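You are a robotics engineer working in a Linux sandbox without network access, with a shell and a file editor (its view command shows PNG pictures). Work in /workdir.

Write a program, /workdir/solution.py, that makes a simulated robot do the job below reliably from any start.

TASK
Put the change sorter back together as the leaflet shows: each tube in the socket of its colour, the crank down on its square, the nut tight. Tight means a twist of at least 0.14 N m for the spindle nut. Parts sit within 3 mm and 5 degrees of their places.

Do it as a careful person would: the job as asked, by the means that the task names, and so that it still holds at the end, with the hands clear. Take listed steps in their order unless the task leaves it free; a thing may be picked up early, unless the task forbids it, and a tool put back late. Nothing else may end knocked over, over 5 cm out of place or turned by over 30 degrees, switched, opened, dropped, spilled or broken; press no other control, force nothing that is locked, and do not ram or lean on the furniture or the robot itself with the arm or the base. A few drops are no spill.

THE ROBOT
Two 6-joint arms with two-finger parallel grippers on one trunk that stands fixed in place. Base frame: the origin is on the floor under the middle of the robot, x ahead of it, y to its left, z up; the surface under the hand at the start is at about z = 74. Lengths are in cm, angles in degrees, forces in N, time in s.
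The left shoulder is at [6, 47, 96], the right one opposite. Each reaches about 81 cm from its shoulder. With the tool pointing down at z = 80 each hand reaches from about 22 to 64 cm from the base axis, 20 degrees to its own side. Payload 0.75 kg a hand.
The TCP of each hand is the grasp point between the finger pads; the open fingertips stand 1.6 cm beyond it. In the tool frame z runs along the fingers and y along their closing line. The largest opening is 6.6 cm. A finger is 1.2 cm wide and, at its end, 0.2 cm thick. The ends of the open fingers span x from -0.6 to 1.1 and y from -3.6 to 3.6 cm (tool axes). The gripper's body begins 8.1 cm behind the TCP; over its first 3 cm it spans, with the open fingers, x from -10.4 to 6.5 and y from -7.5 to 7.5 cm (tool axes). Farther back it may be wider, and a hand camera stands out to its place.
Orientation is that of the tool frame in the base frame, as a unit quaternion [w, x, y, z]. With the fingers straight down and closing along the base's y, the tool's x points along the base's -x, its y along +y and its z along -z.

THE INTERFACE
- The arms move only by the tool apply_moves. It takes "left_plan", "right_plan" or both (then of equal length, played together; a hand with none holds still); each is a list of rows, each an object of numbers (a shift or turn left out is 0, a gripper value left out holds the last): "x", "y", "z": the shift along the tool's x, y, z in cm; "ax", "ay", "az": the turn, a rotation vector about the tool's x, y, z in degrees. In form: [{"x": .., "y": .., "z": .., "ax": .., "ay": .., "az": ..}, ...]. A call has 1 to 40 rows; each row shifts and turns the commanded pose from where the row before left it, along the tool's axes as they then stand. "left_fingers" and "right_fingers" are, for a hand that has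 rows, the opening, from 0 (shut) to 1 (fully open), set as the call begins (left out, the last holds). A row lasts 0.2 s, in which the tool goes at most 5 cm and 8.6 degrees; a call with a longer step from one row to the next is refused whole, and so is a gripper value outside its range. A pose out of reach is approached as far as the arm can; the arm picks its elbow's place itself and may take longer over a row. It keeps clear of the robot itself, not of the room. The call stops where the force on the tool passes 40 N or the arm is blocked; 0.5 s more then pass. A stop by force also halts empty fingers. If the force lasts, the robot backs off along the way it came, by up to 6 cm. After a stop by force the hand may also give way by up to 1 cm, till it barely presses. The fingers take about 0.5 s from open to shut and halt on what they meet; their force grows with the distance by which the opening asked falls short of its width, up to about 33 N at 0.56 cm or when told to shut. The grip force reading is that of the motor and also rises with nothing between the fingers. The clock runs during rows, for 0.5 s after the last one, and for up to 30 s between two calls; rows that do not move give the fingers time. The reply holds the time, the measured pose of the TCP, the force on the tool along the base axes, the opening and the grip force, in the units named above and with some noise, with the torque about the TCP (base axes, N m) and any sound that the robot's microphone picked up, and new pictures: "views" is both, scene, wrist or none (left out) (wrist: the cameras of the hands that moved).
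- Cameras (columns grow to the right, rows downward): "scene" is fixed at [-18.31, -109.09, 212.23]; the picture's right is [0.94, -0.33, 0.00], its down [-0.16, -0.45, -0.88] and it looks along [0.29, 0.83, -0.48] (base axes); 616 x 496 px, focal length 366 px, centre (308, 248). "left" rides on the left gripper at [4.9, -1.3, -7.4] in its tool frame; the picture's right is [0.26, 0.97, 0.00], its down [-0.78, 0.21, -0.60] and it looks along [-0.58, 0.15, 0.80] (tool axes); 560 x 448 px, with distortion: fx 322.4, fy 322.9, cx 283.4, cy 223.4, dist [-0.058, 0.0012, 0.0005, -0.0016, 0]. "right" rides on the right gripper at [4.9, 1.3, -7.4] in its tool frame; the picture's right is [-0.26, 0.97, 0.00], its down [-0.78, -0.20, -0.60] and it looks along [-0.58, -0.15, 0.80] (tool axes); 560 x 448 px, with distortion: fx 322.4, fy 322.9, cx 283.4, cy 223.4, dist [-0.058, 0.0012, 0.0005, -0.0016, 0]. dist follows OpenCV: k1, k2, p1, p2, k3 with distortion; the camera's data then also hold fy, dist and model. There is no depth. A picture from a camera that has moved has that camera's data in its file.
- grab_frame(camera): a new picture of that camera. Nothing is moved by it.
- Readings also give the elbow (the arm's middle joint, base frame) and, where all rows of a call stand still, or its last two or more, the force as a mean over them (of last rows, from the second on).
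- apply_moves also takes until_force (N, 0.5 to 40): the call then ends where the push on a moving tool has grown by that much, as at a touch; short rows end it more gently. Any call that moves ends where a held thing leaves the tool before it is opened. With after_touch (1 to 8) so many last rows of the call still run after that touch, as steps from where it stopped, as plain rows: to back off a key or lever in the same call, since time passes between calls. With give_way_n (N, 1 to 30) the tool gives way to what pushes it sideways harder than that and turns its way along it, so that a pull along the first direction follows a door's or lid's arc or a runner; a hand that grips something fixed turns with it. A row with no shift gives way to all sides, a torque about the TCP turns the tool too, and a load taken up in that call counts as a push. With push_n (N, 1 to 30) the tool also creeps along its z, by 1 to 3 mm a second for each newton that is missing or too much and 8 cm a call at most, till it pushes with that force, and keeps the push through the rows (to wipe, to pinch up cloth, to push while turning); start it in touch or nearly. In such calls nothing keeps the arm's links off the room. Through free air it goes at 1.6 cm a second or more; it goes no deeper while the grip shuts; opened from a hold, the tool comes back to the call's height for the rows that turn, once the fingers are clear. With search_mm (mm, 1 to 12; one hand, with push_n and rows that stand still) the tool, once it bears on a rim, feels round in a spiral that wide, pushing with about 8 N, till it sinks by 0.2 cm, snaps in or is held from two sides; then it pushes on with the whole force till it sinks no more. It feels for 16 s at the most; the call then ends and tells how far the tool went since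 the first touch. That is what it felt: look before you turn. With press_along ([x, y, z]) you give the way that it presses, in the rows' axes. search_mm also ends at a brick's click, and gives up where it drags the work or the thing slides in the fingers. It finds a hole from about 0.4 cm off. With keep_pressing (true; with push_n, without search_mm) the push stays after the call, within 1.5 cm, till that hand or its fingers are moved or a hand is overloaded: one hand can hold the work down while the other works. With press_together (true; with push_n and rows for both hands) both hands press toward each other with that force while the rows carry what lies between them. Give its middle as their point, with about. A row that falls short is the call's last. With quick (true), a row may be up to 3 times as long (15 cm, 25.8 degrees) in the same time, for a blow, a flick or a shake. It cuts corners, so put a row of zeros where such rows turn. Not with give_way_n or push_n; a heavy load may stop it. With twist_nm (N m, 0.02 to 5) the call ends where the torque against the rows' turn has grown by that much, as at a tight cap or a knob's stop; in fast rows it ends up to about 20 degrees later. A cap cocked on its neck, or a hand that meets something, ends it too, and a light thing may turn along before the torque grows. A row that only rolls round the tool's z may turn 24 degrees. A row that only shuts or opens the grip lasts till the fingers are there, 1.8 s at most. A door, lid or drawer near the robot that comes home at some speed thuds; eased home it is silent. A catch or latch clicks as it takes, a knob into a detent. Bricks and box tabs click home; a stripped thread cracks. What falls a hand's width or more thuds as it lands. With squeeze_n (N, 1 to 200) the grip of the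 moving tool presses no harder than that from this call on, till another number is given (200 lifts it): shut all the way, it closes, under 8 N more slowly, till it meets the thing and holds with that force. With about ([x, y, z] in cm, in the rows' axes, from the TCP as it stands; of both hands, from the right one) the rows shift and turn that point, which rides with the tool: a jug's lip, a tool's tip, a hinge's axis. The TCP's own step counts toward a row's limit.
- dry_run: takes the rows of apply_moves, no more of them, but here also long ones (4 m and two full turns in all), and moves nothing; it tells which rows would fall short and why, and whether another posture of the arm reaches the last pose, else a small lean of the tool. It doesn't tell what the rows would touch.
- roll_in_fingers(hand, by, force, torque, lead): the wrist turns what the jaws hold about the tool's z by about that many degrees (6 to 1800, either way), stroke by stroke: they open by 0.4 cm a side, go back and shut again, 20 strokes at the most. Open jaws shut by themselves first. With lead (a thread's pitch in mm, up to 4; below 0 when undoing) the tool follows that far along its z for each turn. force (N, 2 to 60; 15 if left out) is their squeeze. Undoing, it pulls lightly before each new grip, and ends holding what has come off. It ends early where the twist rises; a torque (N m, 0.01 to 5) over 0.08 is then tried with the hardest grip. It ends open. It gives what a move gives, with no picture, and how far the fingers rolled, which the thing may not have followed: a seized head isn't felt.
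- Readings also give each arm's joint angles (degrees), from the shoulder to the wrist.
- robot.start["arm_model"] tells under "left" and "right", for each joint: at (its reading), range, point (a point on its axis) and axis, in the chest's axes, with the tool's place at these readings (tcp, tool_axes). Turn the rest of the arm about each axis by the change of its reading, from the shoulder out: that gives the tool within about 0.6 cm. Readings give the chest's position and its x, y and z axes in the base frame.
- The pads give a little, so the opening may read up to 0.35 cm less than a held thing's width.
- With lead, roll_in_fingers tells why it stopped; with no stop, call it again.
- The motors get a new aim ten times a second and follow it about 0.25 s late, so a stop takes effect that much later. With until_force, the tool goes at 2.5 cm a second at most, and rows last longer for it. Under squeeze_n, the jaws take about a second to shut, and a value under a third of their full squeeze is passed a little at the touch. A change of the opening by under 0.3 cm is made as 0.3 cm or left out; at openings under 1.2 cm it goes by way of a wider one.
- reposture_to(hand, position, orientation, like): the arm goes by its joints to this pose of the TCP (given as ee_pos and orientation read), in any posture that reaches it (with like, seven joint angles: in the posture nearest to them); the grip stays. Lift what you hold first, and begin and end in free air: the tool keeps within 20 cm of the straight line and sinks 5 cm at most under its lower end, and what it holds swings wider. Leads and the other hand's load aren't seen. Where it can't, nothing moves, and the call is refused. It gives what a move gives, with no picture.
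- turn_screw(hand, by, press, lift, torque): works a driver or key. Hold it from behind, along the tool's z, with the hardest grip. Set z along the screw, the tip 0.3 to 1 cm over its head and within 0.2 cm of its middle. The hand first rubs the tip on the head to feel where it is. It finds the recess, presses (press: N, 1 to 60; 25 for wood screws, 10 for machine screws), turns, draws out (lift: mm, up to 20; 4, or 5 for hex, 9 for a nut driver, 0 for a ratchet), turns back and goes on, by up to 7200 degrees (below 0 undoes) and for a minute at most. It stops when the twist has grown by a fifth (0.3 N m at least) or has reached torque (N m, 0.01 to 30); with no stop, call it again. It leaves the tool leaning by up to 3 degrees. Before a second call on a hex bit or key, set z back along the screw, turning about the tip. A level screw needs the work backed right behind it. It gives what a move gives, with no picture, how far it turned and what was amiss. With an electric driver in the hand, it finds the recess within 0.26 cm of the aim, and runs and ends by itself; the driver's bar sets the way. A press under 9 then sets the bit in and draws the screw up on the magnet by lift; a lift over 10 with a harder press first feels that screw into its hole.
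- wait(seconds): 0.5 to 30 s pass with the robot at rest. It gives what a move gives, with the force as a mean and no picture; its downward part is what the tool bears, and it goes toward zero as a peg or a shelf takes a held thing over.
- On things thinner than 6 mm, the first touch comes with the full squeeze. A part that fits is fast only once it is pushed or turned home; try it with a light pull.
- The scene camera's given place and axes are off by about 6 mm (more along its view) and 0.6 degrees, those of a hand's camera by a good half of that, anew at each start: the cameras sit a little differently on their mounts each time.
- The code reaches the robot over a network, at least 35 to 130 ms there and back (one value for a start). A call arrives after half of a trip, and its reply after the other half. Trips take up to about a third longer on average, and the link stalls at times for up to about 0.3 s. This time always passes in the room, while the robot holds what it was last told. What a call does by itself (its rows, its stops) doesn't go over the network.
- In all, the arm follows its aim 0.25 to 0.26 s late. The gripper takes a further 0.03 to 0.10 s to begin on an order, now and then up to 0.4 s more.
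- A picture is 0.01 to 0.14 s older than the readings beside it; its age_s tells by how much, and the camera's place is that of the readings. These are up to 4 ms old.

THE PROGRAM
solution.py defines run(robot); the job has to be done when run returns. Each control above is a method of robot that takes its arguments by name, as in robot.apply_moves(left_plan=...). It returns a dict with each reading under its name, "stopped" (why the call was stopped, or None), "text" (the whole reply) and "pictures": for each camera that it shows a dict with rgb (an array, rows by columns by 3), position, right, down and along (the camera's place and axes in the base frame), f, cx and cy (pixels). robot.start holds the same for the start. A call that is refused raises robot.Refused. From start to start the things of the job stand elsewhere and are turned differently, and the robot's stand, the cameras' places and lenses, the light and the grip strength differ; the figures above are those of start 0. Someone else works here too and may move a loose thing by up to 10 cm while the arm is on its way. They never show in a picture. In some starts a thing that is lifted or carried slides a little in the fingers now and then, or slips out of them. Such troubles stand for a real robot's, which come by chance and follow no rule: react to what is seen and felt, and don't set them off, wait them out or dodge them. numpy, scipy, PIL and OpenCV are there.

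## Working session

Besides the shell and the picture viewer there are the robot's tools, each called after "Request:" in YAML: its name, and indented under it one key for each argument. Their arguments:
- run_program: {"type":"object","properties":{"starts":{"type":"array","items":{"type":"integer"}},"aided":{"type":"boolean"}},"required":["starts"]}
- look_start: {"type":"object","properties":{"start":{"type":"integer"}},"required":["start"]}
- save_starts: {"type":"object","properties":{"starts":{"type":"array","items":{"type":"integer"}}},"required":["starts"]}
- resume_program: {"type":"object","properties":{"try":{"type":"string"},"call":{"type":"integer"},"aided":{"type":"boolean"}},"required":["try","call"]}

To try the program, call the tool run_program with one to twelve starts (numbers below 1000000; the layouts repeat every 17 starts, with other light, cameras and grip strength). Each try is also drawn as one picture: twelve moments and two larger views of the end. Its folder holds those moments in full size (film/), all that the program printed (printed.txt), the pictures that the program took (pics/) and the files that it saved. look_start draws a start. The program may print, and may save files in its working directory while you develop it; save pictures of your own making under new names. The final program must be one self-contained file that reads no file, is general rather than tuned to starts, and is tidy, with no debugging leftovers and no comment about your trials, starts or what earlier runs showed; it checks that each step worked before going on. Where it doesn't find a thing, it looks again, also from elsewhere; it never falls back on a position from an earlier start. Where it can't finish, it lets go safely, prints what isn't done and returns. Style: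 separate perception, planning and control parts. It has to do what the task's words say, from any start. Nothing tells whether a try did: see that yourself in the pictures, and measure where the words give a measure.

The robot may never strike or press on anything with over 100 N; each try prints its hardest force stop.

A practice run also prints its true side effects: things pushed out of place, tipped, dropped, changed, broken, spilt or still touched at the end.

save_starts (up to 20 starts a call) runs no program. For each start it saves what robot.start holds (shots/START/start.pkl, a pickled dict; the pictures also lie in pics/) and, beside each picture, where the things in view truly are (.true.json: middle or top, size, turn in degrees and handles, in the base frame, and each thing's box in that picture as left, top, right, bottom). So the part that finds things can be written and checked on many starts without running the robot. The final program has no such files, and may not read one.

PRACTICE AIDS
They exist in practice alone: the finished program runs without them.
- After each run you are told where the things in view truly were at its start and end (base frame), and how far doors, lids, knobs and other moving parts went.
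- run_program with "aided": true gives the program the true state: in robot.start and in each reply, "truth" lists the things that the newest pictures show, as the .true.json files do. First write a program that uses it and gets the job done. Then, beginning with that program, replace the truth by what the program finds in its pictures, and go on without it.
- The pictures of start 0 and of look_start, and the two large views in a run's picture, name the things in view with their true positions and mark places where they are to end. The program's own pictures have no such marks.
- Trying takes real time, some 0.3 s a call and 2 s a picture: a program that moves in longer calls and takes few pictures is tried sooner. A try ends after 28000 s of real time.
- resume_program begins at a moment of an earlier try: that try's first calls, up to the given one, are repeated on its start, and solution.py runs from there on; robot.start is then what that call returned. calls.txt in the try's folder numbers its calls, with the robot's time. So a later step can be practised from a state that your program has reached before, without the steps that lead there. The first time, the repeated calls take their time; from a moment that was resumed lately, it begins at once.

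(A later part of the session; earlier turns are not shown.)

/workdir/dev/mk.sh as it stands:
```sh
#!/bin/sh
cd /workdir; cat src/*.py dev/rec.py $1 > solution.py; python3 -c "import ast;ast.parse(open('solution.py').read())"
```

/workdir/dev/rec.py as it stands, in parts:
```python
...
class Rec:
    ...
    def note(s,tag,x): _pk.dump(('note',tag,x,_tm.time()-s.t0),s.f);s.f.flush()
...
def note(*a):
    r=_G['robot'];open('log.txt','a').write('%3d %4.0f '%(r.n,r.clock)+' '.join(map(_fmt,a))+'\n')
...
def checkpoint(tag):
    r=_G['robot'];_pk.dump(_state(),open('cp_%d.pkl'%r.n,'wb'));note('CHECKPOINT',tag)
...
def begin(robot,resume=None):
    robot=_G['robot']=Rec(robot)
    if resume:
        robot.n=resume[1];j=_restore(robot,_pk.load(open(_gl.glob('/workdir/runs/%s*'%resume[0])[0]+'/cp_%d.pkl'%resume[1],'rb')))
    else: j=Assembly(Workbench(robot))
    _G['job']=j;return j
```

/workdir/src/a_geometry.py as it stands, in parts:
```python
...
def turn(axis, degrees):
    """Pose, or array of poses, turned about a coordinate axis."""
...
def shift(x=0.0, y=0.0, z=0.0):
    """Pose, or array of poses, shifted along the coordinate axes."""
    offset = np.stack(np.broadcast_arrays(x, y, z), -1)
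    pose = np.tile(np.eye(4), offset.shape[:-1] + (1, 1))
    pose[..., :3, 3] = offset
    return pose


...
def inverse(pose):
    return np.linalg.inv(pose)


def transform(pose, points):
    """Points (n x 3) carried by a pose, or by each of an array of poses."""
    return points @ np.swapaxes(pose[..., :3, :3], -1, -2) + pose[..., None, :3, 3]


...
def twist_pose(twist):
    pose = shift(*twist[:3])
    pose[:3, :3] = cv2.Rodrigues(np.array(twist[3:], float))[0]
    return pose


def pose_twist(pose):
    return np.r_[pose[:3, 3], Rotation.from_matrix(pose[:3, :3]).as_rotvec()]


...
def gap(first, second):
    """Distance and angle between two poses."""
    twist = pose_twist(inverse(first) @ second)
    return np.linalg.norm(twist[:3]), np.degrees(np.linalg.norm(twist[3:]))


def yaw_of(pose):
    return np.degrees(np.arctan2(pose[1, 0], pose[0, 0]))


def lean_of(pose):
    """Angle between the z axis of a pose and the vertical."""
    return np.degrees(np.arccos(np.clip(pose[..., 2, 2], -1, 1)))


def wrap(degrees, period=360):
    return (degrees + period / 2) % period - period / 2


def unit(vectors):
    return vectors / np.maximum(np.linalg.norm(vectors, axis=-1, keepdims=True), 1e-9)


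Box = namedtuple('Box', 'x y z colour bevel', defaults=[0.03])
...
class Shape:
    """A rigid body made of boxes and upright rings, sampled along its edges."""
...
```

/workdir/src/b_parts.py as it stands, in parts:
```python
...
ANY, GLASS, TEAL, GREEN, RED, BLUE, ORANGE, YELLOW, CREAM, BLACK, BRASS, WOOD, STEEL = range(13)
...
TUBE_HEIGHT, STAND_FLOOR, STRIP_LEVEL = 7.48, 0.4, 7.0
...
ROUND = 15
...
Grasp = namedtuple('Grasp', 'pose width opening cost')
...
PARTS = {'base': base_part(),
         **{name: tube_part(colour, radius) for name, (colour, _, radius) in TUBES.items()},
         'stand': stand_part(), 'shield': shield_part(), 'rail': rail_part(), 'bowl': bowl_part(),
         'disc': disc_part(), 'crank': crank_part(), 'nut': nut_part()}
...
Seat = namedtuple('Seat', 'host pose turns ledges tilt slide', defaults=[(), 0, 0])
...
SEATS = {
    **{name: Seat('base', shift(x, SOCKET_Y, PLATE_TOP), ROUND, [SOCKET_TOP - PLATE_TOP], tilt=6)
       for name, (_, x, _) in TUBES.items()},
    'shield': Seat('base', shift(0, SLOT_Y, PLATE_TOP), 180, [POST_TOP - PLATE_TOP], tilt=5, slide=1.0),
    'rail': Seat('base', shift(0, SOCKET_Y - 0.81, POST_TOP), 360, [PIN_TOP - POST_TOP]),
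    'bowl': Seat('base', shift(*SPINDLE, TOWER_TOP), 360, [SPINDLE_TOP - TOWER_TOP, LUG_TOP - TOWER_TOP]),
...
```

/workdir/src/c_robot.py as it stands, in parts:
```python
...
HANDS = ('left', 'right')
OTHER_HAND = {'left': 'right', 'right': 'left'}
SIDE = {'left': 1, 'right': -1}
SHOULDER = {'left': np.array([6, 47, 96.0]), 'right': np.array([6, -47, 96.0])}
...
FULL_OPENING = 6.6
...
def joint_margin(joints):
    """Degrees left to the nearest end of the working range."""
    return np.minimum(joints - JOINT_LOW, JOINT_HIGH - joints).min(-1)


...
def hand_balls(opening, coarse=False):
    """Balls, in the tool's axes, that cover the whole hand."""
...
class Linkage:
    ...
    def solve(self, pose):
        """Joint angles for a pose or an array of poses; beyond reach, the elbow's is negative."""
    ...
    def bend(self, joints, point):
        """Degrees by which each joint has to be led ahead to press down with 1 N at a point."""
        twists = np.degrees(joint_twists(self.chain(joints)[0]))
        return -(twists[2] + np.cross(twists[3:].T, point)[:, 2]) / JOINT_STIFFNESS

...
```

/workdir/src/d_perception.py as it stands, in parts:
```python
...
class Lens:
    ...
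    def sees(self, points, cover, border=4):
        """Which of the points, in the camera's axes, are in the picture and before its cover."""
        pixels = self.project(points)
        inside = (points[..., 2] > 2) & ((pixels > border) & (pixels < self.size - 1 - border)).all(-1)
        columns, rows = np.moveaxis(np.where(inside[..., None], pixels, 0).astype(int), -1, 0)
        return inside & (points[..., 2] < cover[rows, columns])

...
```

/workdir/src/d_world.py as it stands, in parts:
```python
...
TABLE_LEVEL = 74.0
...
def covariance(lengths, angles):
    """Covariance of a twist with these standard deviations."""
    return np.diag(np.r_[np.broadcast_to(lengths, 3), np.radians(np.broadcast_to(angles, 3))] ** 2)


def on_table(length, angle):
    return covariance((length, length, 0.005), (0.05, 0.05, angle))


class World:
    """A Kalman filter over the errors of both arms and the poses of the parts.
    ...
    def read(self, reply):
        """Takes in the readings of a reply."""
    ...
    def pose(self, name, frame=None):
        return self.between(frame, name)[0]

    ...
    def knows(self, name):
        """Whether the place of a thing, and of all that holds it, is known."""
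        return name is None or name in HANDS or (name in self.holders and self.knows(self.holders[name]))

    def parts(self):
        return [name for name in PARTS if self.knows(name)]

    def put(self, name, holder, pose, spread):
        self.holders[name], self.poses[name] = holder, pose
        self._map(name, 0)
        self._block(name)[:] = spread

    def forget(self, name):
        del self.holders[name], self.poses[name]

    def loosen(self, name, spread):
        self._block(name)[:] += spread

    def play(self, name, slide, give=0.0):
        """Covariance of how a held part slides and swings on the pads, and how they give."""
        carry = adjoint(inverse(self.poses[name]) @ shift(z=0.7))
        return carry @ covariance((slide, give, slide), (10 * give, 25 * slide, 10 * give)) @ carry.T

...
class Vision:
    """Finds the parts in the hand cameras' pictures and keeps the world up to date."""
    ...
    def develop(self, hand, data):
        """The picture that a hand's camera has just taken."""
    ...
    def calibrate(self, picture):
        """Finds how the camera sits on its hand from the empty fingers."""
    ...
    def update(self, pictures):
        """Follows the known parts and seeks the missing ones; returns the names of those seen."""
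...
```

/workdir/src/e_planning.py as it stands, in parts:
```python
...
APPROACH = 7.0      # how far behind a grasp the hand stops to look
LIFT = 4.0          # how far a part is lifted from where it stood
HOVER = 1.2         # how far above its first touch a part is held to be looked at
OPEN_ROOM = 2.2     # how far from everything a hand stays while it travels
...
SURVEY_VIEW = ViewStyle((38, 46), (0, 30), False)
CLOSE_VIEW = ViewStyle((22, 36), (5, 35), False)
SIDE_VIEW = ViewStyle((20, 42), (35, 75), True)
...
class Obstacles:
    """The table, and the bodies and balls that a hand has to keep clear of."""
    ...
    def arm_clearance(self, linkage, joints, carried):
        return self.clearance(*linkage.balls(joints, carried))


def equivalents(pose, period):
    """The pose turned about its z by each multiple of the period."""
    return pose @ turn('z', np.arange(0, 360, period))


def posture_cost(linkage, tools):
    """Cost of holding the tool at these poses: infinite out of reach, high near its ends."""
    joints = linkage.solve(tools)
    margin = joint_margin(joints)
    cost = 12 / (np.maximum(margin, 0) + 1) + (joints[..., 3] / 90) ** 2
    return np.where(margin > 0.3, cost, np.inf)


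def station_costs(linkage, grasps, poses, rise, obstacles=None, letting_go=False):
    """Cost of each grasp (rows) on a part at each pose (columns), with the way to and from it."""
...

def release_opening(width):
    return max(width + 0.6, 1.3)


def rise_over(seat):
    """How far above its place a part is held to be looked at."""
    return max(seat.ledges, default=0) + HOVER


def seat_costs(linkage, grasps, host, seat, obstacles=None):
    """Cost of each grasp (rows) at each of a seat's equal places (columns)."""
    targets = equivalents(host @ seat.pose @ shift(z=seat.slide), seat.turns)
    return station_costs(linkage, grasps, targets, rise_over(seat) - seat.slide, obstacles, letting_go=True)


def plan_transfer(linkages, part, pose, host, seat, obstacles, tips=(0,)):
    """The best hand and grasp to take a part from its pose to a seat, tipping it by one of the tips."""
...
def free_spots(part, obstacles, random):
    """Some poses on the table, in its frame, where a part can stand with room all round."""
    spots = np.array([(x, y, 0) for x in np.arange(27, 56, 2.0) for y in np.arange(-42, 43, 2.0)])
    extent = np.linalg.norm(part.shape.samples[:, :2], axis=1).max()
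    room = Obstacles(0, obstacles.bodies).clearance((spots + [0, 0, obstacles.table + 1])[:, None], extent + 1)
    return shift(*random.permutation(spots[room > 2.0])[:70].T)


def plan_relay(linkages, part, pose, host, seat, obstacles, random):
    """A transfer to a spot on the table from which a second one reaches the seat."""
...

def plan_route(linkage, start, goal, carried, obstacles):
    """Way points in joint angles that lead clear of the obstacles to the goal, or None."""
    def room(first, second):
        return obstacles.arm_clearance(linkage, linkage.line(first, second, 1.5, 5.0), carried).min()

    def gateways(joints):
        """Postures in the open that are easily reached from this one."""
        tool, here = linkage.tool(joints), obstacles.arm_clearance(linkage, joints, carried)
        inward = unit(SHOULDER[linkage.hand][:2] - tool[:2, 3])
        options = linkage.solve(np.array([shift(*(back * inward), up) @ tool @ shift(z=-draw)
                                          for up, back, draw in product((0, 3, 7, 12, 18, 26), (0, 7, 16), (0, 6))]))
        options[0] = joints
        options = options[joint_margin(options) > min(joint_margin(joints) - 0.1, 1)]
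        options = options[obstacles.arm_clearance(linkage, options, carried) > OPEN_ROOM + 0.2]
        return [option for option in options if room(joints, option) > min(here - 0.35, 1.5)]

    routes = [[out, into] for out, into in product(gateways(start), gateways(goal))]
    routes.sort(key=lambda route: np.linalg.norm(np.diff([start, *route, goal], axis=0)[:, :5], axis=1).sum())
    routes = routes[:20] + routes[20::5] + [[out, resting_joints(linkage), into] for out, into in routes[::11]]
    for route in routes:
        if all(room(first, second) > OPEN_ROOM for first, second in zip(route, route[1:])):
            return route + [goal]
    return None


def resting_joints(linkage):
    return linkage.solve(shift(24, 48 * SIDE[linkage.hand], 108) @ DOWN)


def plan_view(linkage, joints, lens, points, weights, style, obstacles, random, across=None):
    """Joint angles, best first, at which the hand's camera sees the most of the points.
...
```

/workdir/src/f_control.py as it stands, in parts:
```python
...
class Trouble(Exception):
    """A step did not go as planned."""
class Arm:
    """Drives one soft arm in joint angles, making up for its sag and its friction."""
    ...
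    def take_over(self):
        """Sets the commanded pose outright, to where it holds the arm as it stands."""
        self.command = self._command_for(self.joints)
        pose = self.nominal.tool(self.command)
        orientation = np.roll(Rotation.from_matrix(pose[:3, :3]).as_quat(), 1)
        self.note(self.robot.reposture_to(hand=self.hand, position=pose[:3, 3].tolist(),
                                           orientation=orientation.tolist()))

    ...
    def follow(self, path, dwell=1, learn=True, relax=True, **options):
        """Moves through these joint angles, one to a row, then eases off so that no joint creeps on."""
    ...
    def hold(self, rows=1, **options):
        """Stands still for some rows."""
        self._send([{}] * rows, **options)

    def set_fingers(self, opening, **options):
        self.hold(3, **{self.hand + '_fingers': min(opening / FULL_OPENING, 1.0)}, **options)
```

```bash
cd /workdir && cp -r src src_old1 && python3 - <<'EOF'
import re
p='src/e_planning.py';s=open(p).read()
old=s[s.index('def posture_cost'):s.index('def release_opening')]
new='''def station_costs(linkage, grasps, poses, rise, obstacles=None, letting_go=False, leeway=0.0):
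    """Cost of each grasp (rows) on a part at each pose (columns), with the way to and from it.

    It is high near the ends of the arm's reach and near obstacles, and infinite beyond the leeway.
    """
    tools = poses[None] @ np.array([grasp.pose for grasp in grasps])[:, None]
    joints = linkage.solve(np.array([tools, tools @ shift(z=-2.5), tools @ shift(z=-APPROACH), shift(z=rise) @ tools]))
    margin = joint_margin(joints) + 10 * leeway
    costs = np.where(margin > 0.3, 12 / (np.maximum(margin, 0) + 1) + (joints[..., 3] / 90) ** 2, np.inf).max(0)
    if obstacles is not None:
        openings = np.array([release_opening(grasp.width) if letting_go else grasp.opening for grasp in grasps])
        for opening in np.unique(openings):
            chosen = np.isfinite(costs) & (openings == opening)[:, None]
            room = obstacles.arm_clearance(linkage, joints[:, chosen], hand_balls(opening)).min(0)
            costs[chosen] += np.where(room + leeway > 0.02, 4 * np.maximum(1 - room / 0.8, 0) ** 2, np.inf)
    return costs


'''
s=s.replace(old,new)
s=s.replace('''def seat_costs(linkage, grasps, host, seat, obstacles=None):''','''def seat_costs(linkage, grasps, host, seat, obstacles=None, leeway=0.0):''')
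s=s.replace('''obstacles, letting_go=True)''','''obstacles, True, leeway)''')
s=s.replace('''def plan_route(''','''def plan_set_down(linkage, part, grasp, obstacles, random):
    """A seat on the table for a part that is held by this grasp."""
    seats = [Seat('table', spot, ROUND) for spot in free_spots(part, obstacles, random)[:30]]
    return min(seats, key=lambda seat: seat_costs(linkage, [grasp], shift(z=obstacles.table), seat, obstacles).min())


def plan_route(''')
open(p,'w').write(s)
EOF
cat > src/g_workbench.py <<'EOF'


# =============================================================================
# Control: both arms, with their cameras, among the parts
# =============================================================================

class Workbench:
    """Looks, and moves either hand clear of everything that is known to be on the table."""

    LEAFLET = Shape(9, Box((70, 100), (-60, 18), (0, 27), GLASS))
    CALIBRATION_LOOKS = 8

    def __init__(self, robot):
        self.robot = robot
        self.world = World(robot.start)
        self.vision = Vision(self.world, robot.start)
        self.arms = {hand: Arm(robot, hand, self.world.read) for hand in HANDS}
        self.random = np.random.default_rng(1)
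        self.looks = 0
        self.claims = {}
        self.last_places = {'base': np.array([42.0, 0.0])}

    def held(self, hand):
        return [name for name in self.world.parts() if self.world.holders[name] == hand]

    def missing(self):
        return [name for name in PARTS if not self.world.knows(name)]

    def obstacles(self, hand=None, without=()):
        """What is, or may be, in the way of a hand; with no hand, the things alone."""
        world, table = self.world, self.world.pose('table')
        bodies = [(PARTS[name].shape, world.pose(name)) for name in world.parts()
                  if name not in without and world.holders[name] != hand]
        bodies.append((self.LEAFLET, table))
        if self.missing():
            height = max(PARTS[name].shape.high[2] for name in self.missing()) + 0.5
            bodies.append((Shape(9, Box((20, 95), (-70, 70), (0, height), GLASS)), table))
        balls = None
        if hand:
            other = OTHER_HAND[hand]
            postures = np.vstack([world.joints[other], *self.claims.get(other, [])])
            centres, radii = world.linkages[other].balls(postures, hand_balls(world.openings[other], coarse=True))
            balls = np.concatenate(centres), np.tile(radii, len(postures))
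        return Obstacles(table[2, 3], bodies, balls)

    def carried(self, hand, opening=None):
        """Balls, in the tool's axes, that cover a hand and what it holds."""
        balls = [hand_balls(max(opening or 0, self.world.openings[hand]))]
        for name in self.held(hand):
            points = transform(self.world.pose(name, hand), PARTS[name].shape.samples)
            balls.append(np.c_[points, np.full(len(points), 0.2)])
        return np.vstack(balls)

    def look(self, *hands):
        """Takes and reads pictures; returns the names of the parts that were seen."""
        reply = self.robot.apply_moves(views='wrist', **{hand + '_plan': [{}] for hand in hands})
        for arm in self.arms.values():
            arm.note(reply)
        for name in self.held('left') + self.held('right'):
            self.world.loosen(name, self.world.play(name, 0.04))
        self.pictures = [self.vision.develop(hand, reply['pictures'][hand]) for hand in hands]
        self.looks += 1
        if self.looks <= self.CALIBRATION_LOOKS:
            for picture in self.pictures:
                self.vision.calibrate(picture)
        return self.vision.update(self.pictures)

    def claim(self, hand, tools):
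        """Keeps the other arm, from now on, away from where a hand is going to be."""
        linkage = self.world.linkages[hand]
        self.claims = {hand: linkage.solve(np.array(tools))}
        if self.crowded(hand, self.claims[hand]):
            self.rest(OTHER_HAND[hand])

    def crowded(self, hand, joints):
        other_arm = Obstacles(0, [], self.obstacles(hand).balls)
        return other_arm.arm_clearance(self.world.linkages[hand], joints, self.carried(hand)).min() < 1.0

    def travel(self, hand, goal, opening=None, yield_way=True):
        """Takes an arm round the obstacles to these joint angles; tells if there was a way."""
        arm, linkage = self.arms[hand], self.world.linkages[hand]
        route = None
        if not self.crowded(hand, goal):
            route = plan_route(linkage, arm.joints, goal, self.carried(hand, opening), self.obstacles(hand))
        if route is None:
            return yield_way and self.rest(OTHER_HAND[hand]) and self.travel(hand, goal, opening, False)
        path = []
        for leg, (first, second) in enumerate(zip([arm.joints, *route], route)):
            if np.abs(second - first).max() > 0.01:
                line = linkage.line(first, second, 2.2 if leg in (0, len(route) - 1) else 4.2, 7.4)
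                path += [(first + line[0]) / 2, *line[:-1], (np.vstack([first, line])[-2] + second) / 2, second]
        fingers = {} if opening is None or self.held(hand) else {hand + '_fingers': opening / FULL_OPENING}
        arm.follow(path or [goal], **fingers)
        return True

    def rest(self, hand):
        return self.travel(hand, resting_joints(self.world.linkages[hand]), yield_way=False)

    def line_to(self, hand, pose, step):
        """Joint angles that take a tool straight to a pose."""
        start = self.world.pose(hand)
        twist = pose_twist(inverse(start) @ pose)
        count = int(np.max(np.divide(gap(start, pose), [step, 3 * step]))) + 1
        return self.reach(hand, np.array([start @ twist_pose(twist * (i + 1) / count) for i in range(count)]))

    def reach(self, hand, tools):
        path = self.world.linkages[hand].solve(tools)
        if joint_margin(path).min() < -4:
            raise Trouble(f'the {hand} hand cannot reach far enough')
        return path

    def glide(self, hand, pose, step=1.5, **options):
        self.arms[hand].follow(self.line_to(hand, pose, step), **options)

    def settle(self, hand, pose, tolerance, point=(0, 0, 0), tries=3):
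        """Glides to a pose, and corrects until a point of the tool is near enough its place."""
        for _ in range(tries):
            self.glide(hand, pose)
            if gap(pose @ shift(*point), self.world.pose(hand) @ shift(*point))[0] < tolerance:
                break

    def view(self, hand, points, weights, style, across=None, opening=FULL_OPENING):
        """Brings a hand's camera to where it sees the points; tells if it got there."""
        here = self.arms[hand].joints
        views = plan_view(self.world.linkages[hand], here, self.vision.lenses[hand],
                          points, weights, style, self.obstacles(hand), self.random, across)
        return any(np.allclose(joints, here) or self.travel(hand, joints, opening, False) for joints in views)

    def points_on(self, name, count):
        points = transform(self.world.pose(name), PARTS[name].shape.samples)
        return points[::len(points) // count + 1]

    def inspect(self, hand, name, style=CLOSE_VIEW):
        """Looks closely at a part; tells if it was seen."""
        points = self.points_on(name, 80)
        return self.view(hand, points, np.ones(len(points)), style) and name in self.look(hand)

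    def lose(self, name):
        """Forgets where a part is."""
        note('lose', name)
        self.last_places[name] = self.world.pose(name)[:2, 3]
        self.world.forget(name)
        self.vision.misses[name] = 0

    def survey(self, least_views=0):
        """Looks over the table from changing places until every part on it is accounted for."""
        world = self.world
        spots = np.array([(x, y, TABLE_LEVEL + 2) for x in np.arange(24, 82, 4) for y in np.arange(-52, 58, 4)])
        coverage = np.zeros(len(spots))
        for count in range(24):
            for name in world.parts():
                if self.vision.misses[name] >= 2 and world.holders[name] == 'table':
                    self.lose(name)
            if count >= least_views and not self.missing():
                return
            weights = 0.3 ** coverage
            for name in set(self.missing()) & set(self.last_places):
                weights *= 1 + 20 * (np.linalg.norm(spots[:, :2] - self.last_places[name], axis=1) < 14)
            if count % 3 == 0:
                self.claims = {}
                hand = max(HANDS, key=lambda hand: weights @ (spots[:, 1] * SIDE[hand] > 0))
                self.rest(OTHER_HAND[hand])
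            weights = weights * (spots[:, 1] * SIDE[hand] > -8) + 1e-9
            self.view(hand, spots, weights, SURVEY_VIEW, opening=FULL_OPENING - 1.2 * (count % 2))
            self.look(hand)
            camera, picture = world.pose(hand + ' camera'), self.pictures[0]
            local = transform(inverse(camera), spots)
            ranges = np.linalg.norm(local, axis=1)
            coverage += (picture.lens.sees(local, picture.cover, 25) * np.minimum(45 / ranges, 1) ** 2
                         * (camera[2, 3] - spots[:, 2] > 0.66 * ranges))
        raise Trouble('not found: ' + ', '.join(self.missing()))
EOF
rm src/g_job.py
cat > src/h_delivery.py <<'EOF'


# =============================================================================
# Control: setting a part into its seat
# =============================================================================

class Delivery:
    """Takes a held part to a seat and sets it in. Heights are counted from the seat."""

    # The way onto a ledge: the lead outward, the height over it, the share of the tilt, the press in N.
    LANDING = [(0.17, 0.2, 1, 0), (0.17, 0, 1, 0), (0.05, -0.05, 1, 0.5), (-0.05, -0.1, 1, 1.0),
               (-0.2, -0.15, 1, 1.3), (-0.1, -0.25, 0.5, 1.3), (0, -0.4, 0, 1.2)]
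    TRIES = 9

    def __init__(self, bench, name, seat):
        self.bench, self.world, self.name, self.seat = bench, bench.world, name, seat
        self.hand = self.world.holders[name]
        self.arm, self.linkage = bench.arms[self.hand], self.world.linkages[self.hand]
        self.cameras = (self.hand,) if seat.host == 'table' else HANDS
        places = equivalents(seat.pose, seat.turns)
        costs = seat_costs(self.linkage, [grasp_on(self.world, name)], self.world.pose(seat.host), seat,
                           bench.obstacles(without=[name]), leeway=0.3)[0]
        self.place, self.possible = places[costs.argmin()], np.isfinite(costs.min())
        note('delivery', name, seat.host, costs.min())

    def frame(self):
        return self.world.pose(self.seat.host) @ self.place

    def tool_at(self, height, aside=np.eye(4)):
        """The pose of the tool that holds the part at this height, and so far from over its place."""
        return self.frame() @ shift(z=height) @ aside @ self.world.pose(self.hand, self.name)

    def offset(self):
        """The part's pose, seen from its place."""
        return inverse(self.frame()) @ self.world.pose(self.name)

    def height(self):
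        """Height of the highest corner of the part's underside."""
        shape = PARTS[self.name].shape
        corners = [(x, y, 0) for x, y in product(*zip(shape.low[:2], shape.high[:2]))]
        return transform(self.offset(), np.array(corners))[:, 2].max()

    def look(self, slide=0.0):
        """Looks at the part, which may have slid that far in the fingers."""
        self.world.loosen(self.name, self.world.play(self.name, slide))
        self.bench.look(*self.cameras)
        if self.bench.vision.misses[self.seat.host if self.seat.host in PARTS else self.name] >= 2:
            raise Trouble(f'the seat of the {self.name} is not where it was')

    def pressing(self, tool, force):
        """Joint angles at which the tool presses the part down with this force."""
        joints = self.bench.reach(self.hand, tool)
        return joints + force * self.linkage.bend(joints, self.world.pose(self.name)[:3, 3])

    def approach(self):
        """Carries the part over its seat and brings the other camera to watch."""
        bench, hover = self.bench, rise_over(self.seat)
        stops = self.linkage.solve(np.array([self.tool_at(hover + rise) for rise in np.arange(HOVER, 11)]))
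        room = bench.obstacles(without=[self.name]).arm_clearance(self.linkage, stops, bench.carried(self.hand))
        bench.claim(self.hand, [self.tool_at(hover), self.tool_at(0), self.tool_at(0) @ shift(z=-APPROACH)])
        best = (np.minimum(room, OPEN_ROOM + 0.3) - 9 * (joint_margin(stops) < 0)).argmax()
        if not bench.travel(self.hand, stops[best]):
            raise Trouble(f'no way to the seat of the {self.name}')
        self.watch()
        self.look(0.1)
        bench.glide(self.hand, self.tool_at(hover - 0.4))

    def watch(self):
        bench = self.bench
        if self.seat.host != 'table':
            own, base = bench.points_on(self.name, 60), bench.points_on('base', 90)
            nearness = 1 / (3 + np.linalg.norm(base - self.frame()[:3, 3], axis=1)) ** 2
            weights = np.r_[np.full(len(own), 1 / len(own)), nearness / nearness.sum()]
            bench.view(OTHER_HAND[self.hand], np.vstack([own, base]), weights, SIDE_VIEW,
                       self.world.pose(self.hand + ' camera')[:3, 3])

    def lower(self, height):
        """Lets the part down along its guides, a stretch at a time."""
        while self.offset()[2, 3] > height + 2.2:
            before = self.offset()[2, 3]
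            self.bench.glide(self.hand, self.tool_at(before - 2.0), 0.5, learn=False)
            self.look(0.08)
            note('lower', self.name, pose_twist(self.offset()))
            if self.offset()[2, 3] > before - 0.3:
                raise Trouble(f'the {self.name} jams')

    def land(self, ledge):
        """Feels the part past a ledge: its low edge goes in first and is drawn against the far side."""
        bench, seat = self.bench, self.seat
        outward = unit((self.frame()[:2, 3] - SHOULDER[self.hand][:2]) @ self.frame()[:2, :2])
        if seat.turns != ROUND:
            outward = np.array([0, np.sign(outward[1])])
        outward = np.r_[outward, 0] * (seat.tilt > 0)
        for attempt in range(self.TRIES):
            stray = twist_pose(bench.random.normal(size=6) * min(attempt, 4) * [0.035, 0.035, 0, 0, 0, 0.005])

            def tool(lead, rise, share):
                tilt = np.radians(share * seat.tilt) * np.cross(outward, [0, 0, 1])
                return self.tool_at(ledge + rise, stray @ twist_pose(np.r_[lead * outward, tilt]))

            bench.settle(self.hand, tool(self.LANDING[0][0], 0.5, 1), 0.15, self.world.pose(self.name, self.hand)[:3, 3], 2)
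            note('aimed', self.name, pose_twist(self.offset()))
            self.arm.follow([self.pressing(tool(*row[:3]), row[3]) for row in self.LANDING], learn=False)
            self.look(0.08)
            note('landed', self.name, attempt, pose_twist(self.offset()), self.height() - ledge)
            if self.height() < ledge - 0.25:
                return
            bench.glide(self.hand, shift(z=ledge + 0.8 - self.offset()[2, 3]) @ self.world.pose(self.hand), 0.5, learn=False)
            self.look(0.05)
        raise Trouble(f'the {self.name} does not go in')

    def bring_home(self):
        """Presses the part lightly onto its seat, or takes it to where it may slide there by itself."""
        slide = self.seat.slide
        for attempt in range(4):
            path = self.bench.line_to(self.hand, self.tool_at(slide), 0.5)
            self.arm.follow([*path, self.pressing(self.tool_at(slide), 0.6 + 0.6 * attempt)], learn=False)
            self.look(0.08)
            note('home', self.name, attempt, pose_twist(self.offset()), self.height())
            if self.offset()[2, 3] < slide + 0.2:
                return

    def insert(self):
        for ledge in self.seat.ledges:
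            if self.height() > ledge - 0.25:
                self.lower(ledge)
                self.land(ledge)
        self.lower(self.seat.slide)
        self.bring_home()

    def release(self):
        """Lets go of the part and draws the hand back."""
        world, offset = self.world, self.offset()
        drop = max(offset[2, 3], 0) * (self.seat.host != 'table')
        self.arm.set_fingers(release_opening(self.arm.opening) + 0.2)
        spread = on_table(0.3, 3) if self.seat.host == 'table' else covariance((0.1, 0.1, 0.1 + drop / 2), (1.5, 1.5, 3))
        world.put(self.name, self.seat.host, self.place @ shift(*offset[:2, 3], drop / 3) @ turn('z', yaw_of(offset)), spread)
        self.bench.glide(self.hand, world.pose(self.hand) @ shift(z=-APPROACH), 1.0)

    def withdraw(self):
        """Draws the part up, clear of its seat."""
        rise = rise_over(self.seat) - self.offset()[2, 3]
        self.bench.glide(self.hand, shift(z=max(rise, 0.5)) @ self.world.pose(self.hand), 0.7, learn=False)


def grasp_on(world, name):
    """The grasp by which a part is now held."""
    hand = world.holders[name]
    return Grasp(world.pose(hand, name), world.openings[hand], FULL_OPENING, 0)
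EOF
cat > src/j_assembly.py <<'EOF'


# =============================================================================
# Control: the steps of the job
# =============================================================================

class Assembly:
    """Takes each part to its seat, in the leaflet's order."""

    ATTEMPTS = 9
    SHIELD_TIPS = np.arange(-42, 43, 6)

    def __init__(self, bench):
        self.bench, self.world = bench, bench.world

    def prepare(self):
        for arm in self.bench.arms.values():
            arm.take_over()
        self.bench.look(*HANDS)
        self.bench.survey(least_views=6)

    def is_seated(self, name):
        seat = SEATS[name]
        if not self.world.knows(name) or self.world.holders[name] != seat.host:
            return False
        offset = inverse(seat.pose) @ self.world.pose(name, seat.host)
        return (np.linalg.norm(offset[:3, 3]) < 0.28 and lean_of(offset) < 4
                and abs(wrap(yaw_of(offset), seat.turns)) < 8)

    def plan(self, name):
        """The transfer that takes a part to its seat, or nearer to it."""
        bench, world, seat = self.bench, self.world, SEATS[name]
        task = (world.linkages.values(), PARTS[name], world.pose(name), world.pose(seat.host), seat,
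                bench.obstacles(without=[name]))
        if name == 'shield':
            return plan_transfer(*task, self.SHIELD_TIPS)
        direct = plan_transfer(*task)
        if direct.cost < 8:
            return direct
        relay = plan_relay(*task, bench.random)
        return relay if relay.cost + 2 < direct.cost else direct

    def pick(self, name, transfer):
        """Takes hold of a part and lifts it clear."""
        bench, world, hand, grasp = self.bench, self.world, transfer.hand, transfer.grasp
        arm, linkage = bench.arms[hand], world.linkages[hand]
        note('pick', name, hand, transfer.cost, 'lean %.0f tip %.0f' % (180 - lean_of(grasp.pose), lean_of(transfer.offset)), transfer.seat.host)

        def taken():
            return world.pose(name) @ transfer.offset

        def tool(back):
            return taken() @ grasp.pose @ shift(z=-back)

        bench.claim(hand, [tool(APPROACH), tool(0)])
        if not bench.travel(hand, linkage.solve(tool(APPROACH)), grasp.opening):
            raise Trouble(f'no way to the {name}')
        if name not in bench.look(hand):
            bench.vision.misses[name] += 1
            raise Trouble(f'the {name} is not where it was')
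        if np.isinf(station_costs(linkage, [grasp], taken()[None], LIFT, bench.obstacles(without=[name]), leeway=0.2)):
            raise Trouble(f'the {name} has been moved')
        bench.glide(hand, tool(3.5))
        bench.look(hand)
        if bench.vision.misses[name]:
            raise Trouble(f'the {name} is not where it was')
        bench.settle(hand, tool(0), 0.15)
        miss = pose_twist(inverse(world.pose(hand)) @ tool(0)) * [1, 0, 1, 0, 1, 0]
        if lean_of(transfer.offset) > 1:
            bench.glide(hand, shift(*(world.pose(name) - taken())[:2, 3]) @ tool(0), 0.5, learn=False)
        arm.set_fingers(0)
        note('grip', name, arm.opening, grasp.width, miss)
        if not max(grasp.width - 0.45, 0.17) < arm.opening < grasp.width + 0.3:
            bench.vision.misses[name] += 1
            raise Trouble(f'the fingers missed the {name}')
        world.put(name, hand, twist_pose(miss) @ inverse(grasp.pose), 0)
        world.loosen(name, world.play(name, 0.15, 0.04))
        bench.glide(hand, shift(*LIFT * world.pose(name)[:3, 2]) @ world.pose(hand), 1.0)
        bench.look(hand)

    def deliver(self, name, seat):
        """Takes a held part to a seat; if its grasp is no good for that, back to the table."""
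        bench, world, hand = self.bench, self.world, self.world.holders[name]
        delivery = Delivery(bench, name, seat)
        if not delivery.possible:
            delivery = Delivery(bench, name, self.parking(name))
        delivery.approach()
        checkpoint('hover ' + name)
        try:
            delivery.insert()
        except Trouble:
            if self.grips(hand, name):
                delivery.withdraw()
            raise
        delivery.release()
        if name not in bench.look(*delivery.cameras) and not any(bench.inspect(each, name) for each in HANDS):
            bench.lose(name)
        else:
            note('released', name, pose_twist(delivery.offset()), self.is_seated(name))

    def parking(self, name):
        """A seat where a held part can be left."""
        if name == 'shield':
            return STAND_SEAT
        return plan_set_down(self.world.linkages[self.world.holders[name]], PARTS[name], grasp_on(self.world, name),
                             self.bench.obstacles(without=[name]), self.bench.random)

    def grips(self, hand, name):
        return self.bench.arms[hand].opening > max(PARTS[name].grasps[0].width - 0.6, 0.17)

    def recover(self):
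        """Brings the hands, and what is known of them, back to a safe state."""
        bench, world = self.bench, self.world
        for hand, arm in bench.arms.items():
            arm.hold()
            for name in bench.held(hand):
                if not self.grips(hand, name):
                    bench.lose(name)
            if not bench.held(hand) and bench.obstacles().arm_clearance(world.linkages[hand], arm.joints, bench.carried(hand)) < 1.5:
                arm.set_fingers(min(arm.opening + 1.0, FULL_OPENING))
                bench.glide(hand, world.pose(hand) @ shift(z=-4), 1.0)

    def fit(self, name):
        bench, world, seat = self.bench, self.world, SEATS[name]
        for attempt in range(self.ATTEMPTS):
            try:
                bench.survey()
                if self.is_seated(name):
                    return
                if world.holders[name] not in HANDS:
                    transfer = self.plan(name)
                    if transfer.hand is None:
                        raise Trouble(f'no grasp for the {name}')
                    seat = transfer.seat
                    self.pick(name, transfer)
                self.deliver(name, seat)
            except Trouble as trouble:
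                note('trouble', trouble)
                self.recover()
        if not self.is_seated(name):
            raise Trouble(f'the {name} is not in its place')
EOF
cat >> src/b_parts.py <<'EOF'
STAND_SEAT = Seat('stand', shift(z=STAND_FLOOR), 180, [1.75], tilt=5)
EOF
cat > dev/e14.py <<'EOF'
def run(robot):
    j=begin(robot)
    try:
        j.prepare();checkpoint('surveyed')
        for n in list(SEATS)[:9]: j.fit(n);checkpoint('done '+n)
    except Trouble as e: note('TROUBLE',e)
    except Exception: note(_tb.format_exc())
EOF
dev/mk.sh dev/e14.py; ls src; cat dev/s3.py; grep -n "surveyed\|posture_cost" src/*.py dev/rec.py
```

```text
a_geometry.py
b_parts.py
c_robot.py
d_perception.py
d_world.py
e_planning.py
f_control.py
g_workbench.py
h_delivery.py
j_assembly.py
from lib import *
for run in sys.argv[1:]:
    T=[x[2] for x in records(run) if x[0]=='note' and x[1]=='trial'];print(run,'out',T[0][2])
    for m in range(4):
        for mode,e,out,o0,o1,o2,tr in T:
            if mode==m:
                B=np.array([out,[-out[1],out[0]]]) if tr<3 else np.eye(2)
                print(m,'aim',e@B.T,'above',B@o0[:2],'%.2f'%(o0[2]-tr),'end',B@o1[:2],'%.2f'%(o1[2]-tr),'seen',B@o2[:2],'%.2f'%(o2[2]-tr),np.degrees(o2[3:5]).round(1),'IN' if o2[2]-tr<-.2 else '')
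```

```bash
cd /workdir && python3 - <<'EOF'
p='src/h_delivery.py';s=open(p).read()
s=s.replace("""        if self.bench.vision.misses[self.seat.host if self.seat.host in PARTS else self.name] >= 2:
            raise Trouble(f'the seat of the {self.name} is not where it was')""","""        if self.bench.vision.misses['base'] >= 2:
            raise Trouble('the base is not where it was')""")
open(p,'w').write(s)
EOF
dev/mk.sh dev/e14.py
```

```text
(no output)
```

Request:
run_program:
  starts: [37,39,42,44]

```text
start 37: the program ran to its end; ended at 1534 s after 547 calls; force stops 0; side effects: none; picture: runs/024_start37/film.png
truly, at the start (base frame, cm): change sorter base middle [52.5, 6.2, 83.5], turned -96.0 degrees; dime tube middle [39.3, 18.9, 77.7], turned 33.0 degrees; penny tube middle [34.3, 28.5, 77.7], turned 148.0 degrees; nickel tube middle [29.4, 38.4, 77.7], turned -18.0 degrees; quarter tube middle [32.7, 4.0, 77.7], turned -27.0 degrees; front shield middle [58.9, 29.8, 78.2], turned -99.0 degrees; coin rail middle [47.0, 34.2, 74.8], turned 89.0 degrees; hopper bowl middle [49.1, -18.2, 75.9], turned -143.0 degrees; pocket disc middle [55.4, -35.3, 76.7], turned 17.0 degrees; hand crank middle [30.8, 16.1, 75.6], turned 111.0 degrees; spindle nut middle [35.9, -22.6, 74.7], turned -17.0 degrees; leaflet middle [76.1, -11.4, 87.3], turned -94.0 degrees
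truly, at the end (base frame, cm): change sorter base middle [51.9, 6.5, 83.5], turned -98.0 degrees; dime tube middle [47.5, 12.8, 79.7], turned 112.0 degrees; penny tube middle [46.9, 9.2, 79.7], turned 51.0 degrees; nickel tube middle [46.4, 5.6, 79.7], turned -158.0 degrees; quarter tube middle [45.9, 1.6, 79.7], turned -10.0 degrees; front shield middle [44.0, 7.6, 79.8], turned 82.0 degrees; coin rail middle [47.0, 34.2, 74.8], turned 89.0 degrees; hopper bowl middle [49.1, -18.2, 75.9], turned -143.0 degrees; pocket disc middle [55.4, -35.3, 76.7], turned 17.0 degrees; hand crank middle [30.8, 16.1, 75.6], turned 111.0 degrees; spindle nut middle [35.9, -22.6, 74.7], turned -17.0 degrees

start 39: the program ran to its end; ended at 615 s after 287 calls; force stops 0; side effects: none; picture: runs/024_start39/film.png
truly, at the start (base frame, cm): change sorter base middle [46.8, -5.0, 83.5], turned -90.0 degrees; dime tube middle [42.0, 7.7, 77.7], turned -76.0 degrees; penny tube middle [33.1, -6.9, 77.7], turned 59.0 degrees; nickel tube middle [29.7, 0.4, 77.7], turned 13.0 degrees; quarter tube middle [44.9, 42.1, 77.7], turned -72.0 degrees; front shield middle [46.3, 19.0, 78.2], turned -110.0 degrees; coin rail middle [35.5, 16.7, 74.8], turned -83.0 degrees; hopper bowl middle [56.9, -27.3, 75.9], turned 56.0 degrees; pocket disc middle [59.3, -46.1, 76.7], turned 177.0 degrees; hand crank middle [31.3, -21.5, 75.6], turned 55.0 degrees; spindle nut middle [42.0, -31.4, 74.7], turned -11.0 degrees; shield stand middle [46.4, 19.0, 75.1], turned -110.0 degrees
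truly, at the end (base frame, cm): change sorter base middle [46.8, -5.0, 83.5], turned -90.0 degrees; dime tube middle [41.5, 0.6, 79.7], turned -93.0 degrees; penny tube middle [41.5, -3.0, 79.7], turned 6.0 degrees; nickel tube middle [41.5, -6.7, 79.7], turned -47.0 degrees; quarter tube middle [41.5, -10.6, 79.7], turned 136.0 degrees; front shield middle [38.9, -4.9, 79.8], turned -90.0 degrees; coin rail middle [40.7, -5.0, 84.6], turned -90.0 degrees; hopper bowl middle [48.0, -5.1, 87.7], turned -89.0 degrees; pocket disc middle [48.5, -5.1, 89.0], turned -120.0 degrees; hand crank middle [48.8, -4.4, 92.5], turned 60.0 degrees; spindle nut middle [42.0, -31.4, 74.7], turned -11.0 degrees; shield stand middle [46.2, 19.0, 75.1], turned -110.0 degrees; leaflet middle [84.2, -18.5, 87.3], turned -100.0 degrees

start 42: the program ran to its end; ended at 2296 s after 907 calls; force stops 0; side effects: none; picture: runs/024_start42/film.png
truly, at the start (base frame, cm): change sorter base middle [56.6, -4.2, 83.5], turned -112.0 degrees; dime tube middle [42.5, 19.1, 77.7], turned -168.0 degrees; penny tube middle [50.3, 36.9, 77.7], turned 16.0 degrees; nickel tube middle [33.1, 23.4, 77.7], turned 123.0 degrees; quarter tube middle [61.1, 25.5, 77.7], turned -97.0 degrees; front shield middle [68.1, 18.1, 78.2], turned -95.0 degrees; coin rail middle [36.6, 1.6, 74.8], turned -72.0 degrees; hopper bowl middle [58.9, -37.9, 75.9], turned 150.0 degrees; pocket disc middle [37.9, -35.8, 76.7], turned -169.0 degrees; hand crank middle [34.7, -17.3, 75.6], turned 97.0 degrees; spindle nut middle [40.3, -25.9, 74.7], turned -167.0 degrees; shield stand middle [68.3, 18.1, 75.1], turned -95.0 degrees
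truly, at the end (base frame, cm): change sorter base middle [53.2, -7.4, 83.5], turned -125.0 degrees; front shield middle [46.7, -2.9, 79.8], turned -125.0 degrees; coin rail middle [48.2, -3.9, 84.6], turned -126.0 degrees; hopper bowl middle [54.2, -8.0, 88.0], turned -128.0 degrees; pocket disc middle [37.9, -35.8, 76.7], turned -169.0 degrees; hand crank middle [34.7, -17.3, 75.6], turned 97.0 degrees; spindle nut middle [40.3, -25.9, 74.7], turned -167.0 degrees; shield stand middle [68.4, 18.2, 75.1], turned -92.0 degrees

start 44: the program ran to its end; ended at 289 s after 130 calls; force stops 0; side effects: sorter shield is still touched; picture: runs/024_start44/film.png
truly, at the start (base frame, cm): change sorter base middle [50.5, -0.3, 83.5], turned -86.0 degrees; dime tube middle [35.7, 6.1, 77.7], turned 157.0 degrees; penny tube middle [40.9, -16.3, 77.7], turned 82.0 degrees; nickel tube middle [37.0, 10.9, 77.7], turned 72.0 degrees; quarter tube middle [35.5, 22.6, 77.7], turned 106.0 degrees; front shield middle [54.2, 21.3, 78.2], turned -84.0 degrees; coin rail middle [44.7, 22.3, 74.8], turned 84.0 degrees; hopper bowl middle [53.1, -21.0, 75.9], turned -76.0 degrees; pocket disc middle [56.4, -36.2, 76.7], turned -63.0 degrees; hand crank middle [39.8, -37.4, 75.6], turned 79.0 degrees; spindle nut middle [33.4, -12.3, 74.7], turned -180.0 degrees; shield stand middle [54.4, 21.4, 75.1], turned -84.0 degrees
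truly, at the end (base frame, cm): change sorter base middle [50.5, -0.3, 83.5], turned -86.0 degrees; dime tube middle [44.9, 4.9, 79.7], turned 134.0 degrees; penny tube middle [45.1, 1.3, 79.7], turned 114.0 degrees; nickel tube middle [45.4, -2.3, 79.7], turned 4.0 degrees; quarter tube middle [45.6, -6.2, 79.7], turned -11.0 degrees; front shield middle [54.0, 21.3, 81.7], turned -84.0 degrees; coin rail middle [44.7, 22.3, 74.8], turned 84.0 degrees; hopper bowl middle [53.1, -21.0, 75.9], turned -76.0 degrees; pocket disc middle [56.4, -36.2, 76.7], turned -63.0 degrees; hand crank middle [39.8, -37.4, 75.6], turned 79.0 degrees; spindle nut middle [33.4, -12.3, 74.7], turned -180.0 degrees; shield stand middle [54.0, 21.3, 75.1], turned -84.0 degrees; leaflet middle [76.1, -20.3, 87.3], turned -85.0 degrees
```

```bash
cd /workdir; cut -c1-170 runs/024_start39/log.txt; tail -12 runs/024_start44/log.txt
```

```text
 17   46 CHECKPOINT surveyed
 17   46 pick quarter tube left 5.33 lean 35 tip 0 base
 23   58 grip quarter tube 2.75 2.91 [0.02 -0.00 -0.07 | -0.0 -0.3 0.0]
 25   61 delivery quarter tube base 4.01
 29   81 CHECKPOINT hover quarter tube
 31   84 aimed quarter tube [-0.13 0.10 1.25 | 0.0 6.0 -0.0]
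 33   87 landed quarter tube 0 [0.08 -0.00 0.05 | -0.0 3.1 -0.1] -0.90
 35   90 home quarter tube 0 [0.02 -0.02 0.09 | -0.1 2.0 -0.3] 0.15
 38   95 released quarter tube [0.02 -0.01 0.00 | 0.0 0.1 -0.3] True
 38   95 CHECKPOINT done quarter tube
 38   95 pick dime tube left 0.85 lean 10 tip 0 base
 46  109 grip dime tube 2.17 2.27 [0.01 -0.00 -0.07 | -0.0 -0.0 -0.0]
 48  112 delivery dime tube base 0.49
 53  136 CHECKPOINT hover dime tube
 54  137 aimed dime tube [0.18 0.19 1.46 | 3.8 -4.8 0.1]
 56  140 landed dime tube 0 [-0.11 -0.13 0.14 | -0.4 -2.1 0.0] -0.84
 58  143 home dime tube 0 [-0.09 -0.10 0.07 | -0.1 -0.2 0.0] 0.07
 61  148 released dime tube [-0.07 -0.04 0.01 | -0.1 0.2 0.0] True
 61  148 CHECKPOINT done dime tube
 61  148 pick nickel tube right 3.12 lean 35 tip 0 base
 69  166 grip nickel tube 2.52 2.60 [-0.13 0.00 0.18 | -0.0 -0.1 -0.0]
 71  169 delivery nickel tube base 1.01
 76  192 CHECKPOINT hover nickel tube
 77  194 aimed nickel tube [-0.01 -0.17 1.45 | -5.8 -0.5 0.1]
 79  197 landed nickel tube 0 [0.05 0.18 0.04 | 0.4 -0.5 -0.3] -0.97
 81  200 home nickel tube 0 [0.06 0.13 -0.02 | 0.1 0.1 0.1] -0.01
 84  205 released nickel tube [0.13 0.08 0.05 | 0.3 -0.6 0.1] True
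 84  205 CHECKPOINT done nickel tube
 84  205 pick penny tube right 3.42 lean 10 tip 0 base
 92  221 grip penny tube 2.28 2.38 [-0.26 -0.00 -0.05 | 0.0 -0.5 0.0]
 94  224 delivery penny tube base 2.85
 97  233 CHECKPOINT hover penny tube
 99  236 aimed penny tube [0.11 0.17 1.53 | 4.8 -3.7 -0.2]
101  239 landed penny tube 0 [-0.05 -0.14 0.18 | -0.4 -2.4 -0.3] -0.79
103  242 home penny tube 0 [-0.01 -0.08 0.02 | -0.1 -0.2 -0.3] 0.03
106  246 released penny tube [-0.01 -0.02 -0.02 | -0.1 0.1 -0.3] True
106  246 CHECKPOINT done penny tube
106  246 pick shield left 1.83 lean 20 tip 0 base
113  268 grip shield 0.31 0.40 [0.07 0.00 -0.04 | -0.0 -0.0 -0.0]
115  271 delivery shield base 1.20
120  291 CHECKPOINT hover shield
122  294 aimed shield [-0.01 0.25 8.18 | 4.9 -0.1 0.1]
124  297 landed shield 0 [-0.18 -0.14 6.85 | -0.2 0.1 -0.0] -0.90
126  300 lower shield [-0.18 -0.09 4.60 | -0.2 0.6 0.0]
128  304 lower shield [-0.25 -0.08 2.45 | -0.2 0.6 0.3]
130  307 home shield 0 [-0.19 -0.09 0.72 | -0.3 0.3 0.1] 0.75
133  312 released shield [-0.18 -0.08 0.15 | -0.0 0.2 0.0] True
133  312 CHECKPOINT done shield
133  312 pick rail left 1.48 lean 10 tip 0 base
139  322 grip rail 0.34 0.36 [-0.02 0.00 -0.06 | -0.0 -0.2 -0.0]
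141  325 delivery rail base 0.86
145  341 CHECKPOINT hover rail
147  343 aimed rail [-0.08 -0.12 1.98 | -0.2 0.2 -0.2]
149  346 landed rail 0 [-0.11 -0.10 0.35 | -0.4 0.4 -0.0] -0.83
151  349 home rail 0 [-0.09 0.02 0.01 | 0.1 0.2 -0.0] 0.05
154  354 released rail [-0.07 0.05 0.07 | 0.5 0.3 -0.0] True
154  354 CHECKPOINT done rail
154  354 pick bowl right 0.80 lean 0 tip 0 table
160  377 grip bowl 0.30 0.34 [0.03 -0.00 -0.06 | 0.0 0.4 -0.0]
162  380 delivery bowl table 0.33
165  391 CHECKPOINT hover bowl
167  393 home bowl 0 [0.08 0.24 0.22 | 1.3 -0.2 0.1] 0.38
169  396 home bowl 1 [0.06 0.20 0.24 | 1.7 -0.1 0.2] 0.45
171  398 home bowl 2 [0.05 0.21 0.26 | 1.9 0.0 0.2] 0.48
173  401 home bowl 3 [0.04 0.22 0.27 | 1.9 0.0 0.2] 0.49
176  406 released bowl [0.10 -0.02 0.00 | 0.0 0.0 -2.0] False
176  406 pick bowl right 0.80 lean 10 tip 0 base
184  425 grip bowl 0.30 0.34 [0.03 -0.00 -0.05 | 0.0 -0.0 0.0]
186  428 delivery bowl base 0.48
190  444 CHECKPOINT hover bowl
192  446 aimed bowl [0.08 -0.18 7.83 | -0.3 -0.3 0.1]
194  449 landed bowl 0 [0.05 -0.04 6.54 | -0.6 0.3 0.4] -0.60
196  453 lower bowl [0.03 0.07 4.88 | 0.0 0.2 0.3]
198  456 lower bowl [0.03 0.02 3.01 | -0.0 0.1 0.0]
200  459 lower bowl [0.04 0.01 1.19 | -0.0 -0.8 0.1]
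202  462 aimed bowl [-0.04 -0.05 1.28 | -0.0 -0.0 0.1]
204  465 landed bowl 0 [0.00 -0.01 0.34 | 1.0 1.3 0.2] -0.12
208  471 aimed bowl [-0.11 0.07 1.43 | 0.1 0.2 0.1]
210  474 landed bowl 1 [0.02 -0.01 0.39 | 1.0 1.0 0.7] -0.09
214  480 aimed bowl [0.03 0.02 1.26 | 0.1 0.1 0.0]
216  483 landed bowl 2 [0.01 -0.04 0.06 | 0.0 0.4 0.4] -0.59
218  486 home bowl 0 [0.04 0.01 0.17 | 0.3 0.2 0.7] 0.23
221  491 released bowl [0.01 -0.03 -0.02 | 0.3 0.8 1.6] True
221  491 CHECKPOINT done bowl
221  491 pick disc right 1.06 lean 20 tip 0 base
229  509 grip disc 3.13 3.05 [-0.19 0.00 -0.07 | -0.0 -0.2 0.0]
231  511 delivery disc base 0.37
235  524 CHECKPOINT hover disc
237  527 aimed disc [0.04 -0.09 7.21 | -0.1 -0.0 -0.0]
239  530 landed disc 0 [0.02 -0.16 5.95 | -0.6 0.2 -0.1] -0.80
241  533 lower disc [0.08 0.04 4.47 | 0.4 -0.2 0.0]
243  536 lower disc [0.02 -0.08 2.73 | 0.1 0.0 0.0]
245  540 lower disc [0.05 -0.02 0.95 | 0.9 -0.2 0.0]
247  543 home disc 0 [0.04 -0.09 0.09 | 0.1 -0.0 -0.0] 0.09
250  548 released disc [0.03 -0.11 0.08 | -0.0 0.3 0.1] True
250  548 CHECKPOINT done disc
250  548 pick crank right 3.70 lean 10 tip 0 disc
258  565 grip crank 3.13 3.20 [0.26 0.00 0.08 | -0.0 0.5 0.0]
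260  568 delivery crank disc 2.08
263  578 CHECKPOINT hover crank
265  580 aimed crank [0.13 -0.06 2.91 | -0.2 -0.4 0.1]
267  584 landed crank 0 [-0.06 -0.02 1.26 | 0.0 0.8 0.1] -0.92
268  585 aimed crank [-0.04 -0.01 1.25 | -0.1 -0.1 -0.0]
270  588 landed crank 0 [0.15 0.03 0.79 | -0.2 0.8 0.0] 0.06
274  594 aimed crank [0.11 -0.24 1.28 | -0.2 -0.2 -0.1]
276  597 landed crank 1 [-0.10 -0.13 0.81 | -0.2 -0.4 -0.0] 0.06
280  603 aimed crank [0.13 -0.03 1.32 | -0.1 -0.2 0.3]
282  606 landed crank 2 [-0.09 0.10 0.04 | 0.2 0.4 0.3] -0.73
284  609 home crank 0 [-0.09 0.05 0.07 | -0.0 0.1 0.0] 0.07
287  615 released crank [-0.08 0.05 -0.02 | -0.2 -0.0 0.0] True
287  615 CHECKPOINT done crank
118  275 trouble no way to the seat of the shield
120  277 delivery shield base 0.57
120  277 trouble no way to the seat of the shield
122  280 delivery shield base 0.57
122  280 trouble no way to the seat of the shield
124  282 delivery shield base 0.57
124  282 trouble no way to the seat of the shield
126  284 delivery shield base 0.57
126  284 trouble no way to the seat of the shield
128  287 delivery shield base 0.57
128  287 trouble no way to the seat of the shield
130  289 TROUBLE the shield is not in its place
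```

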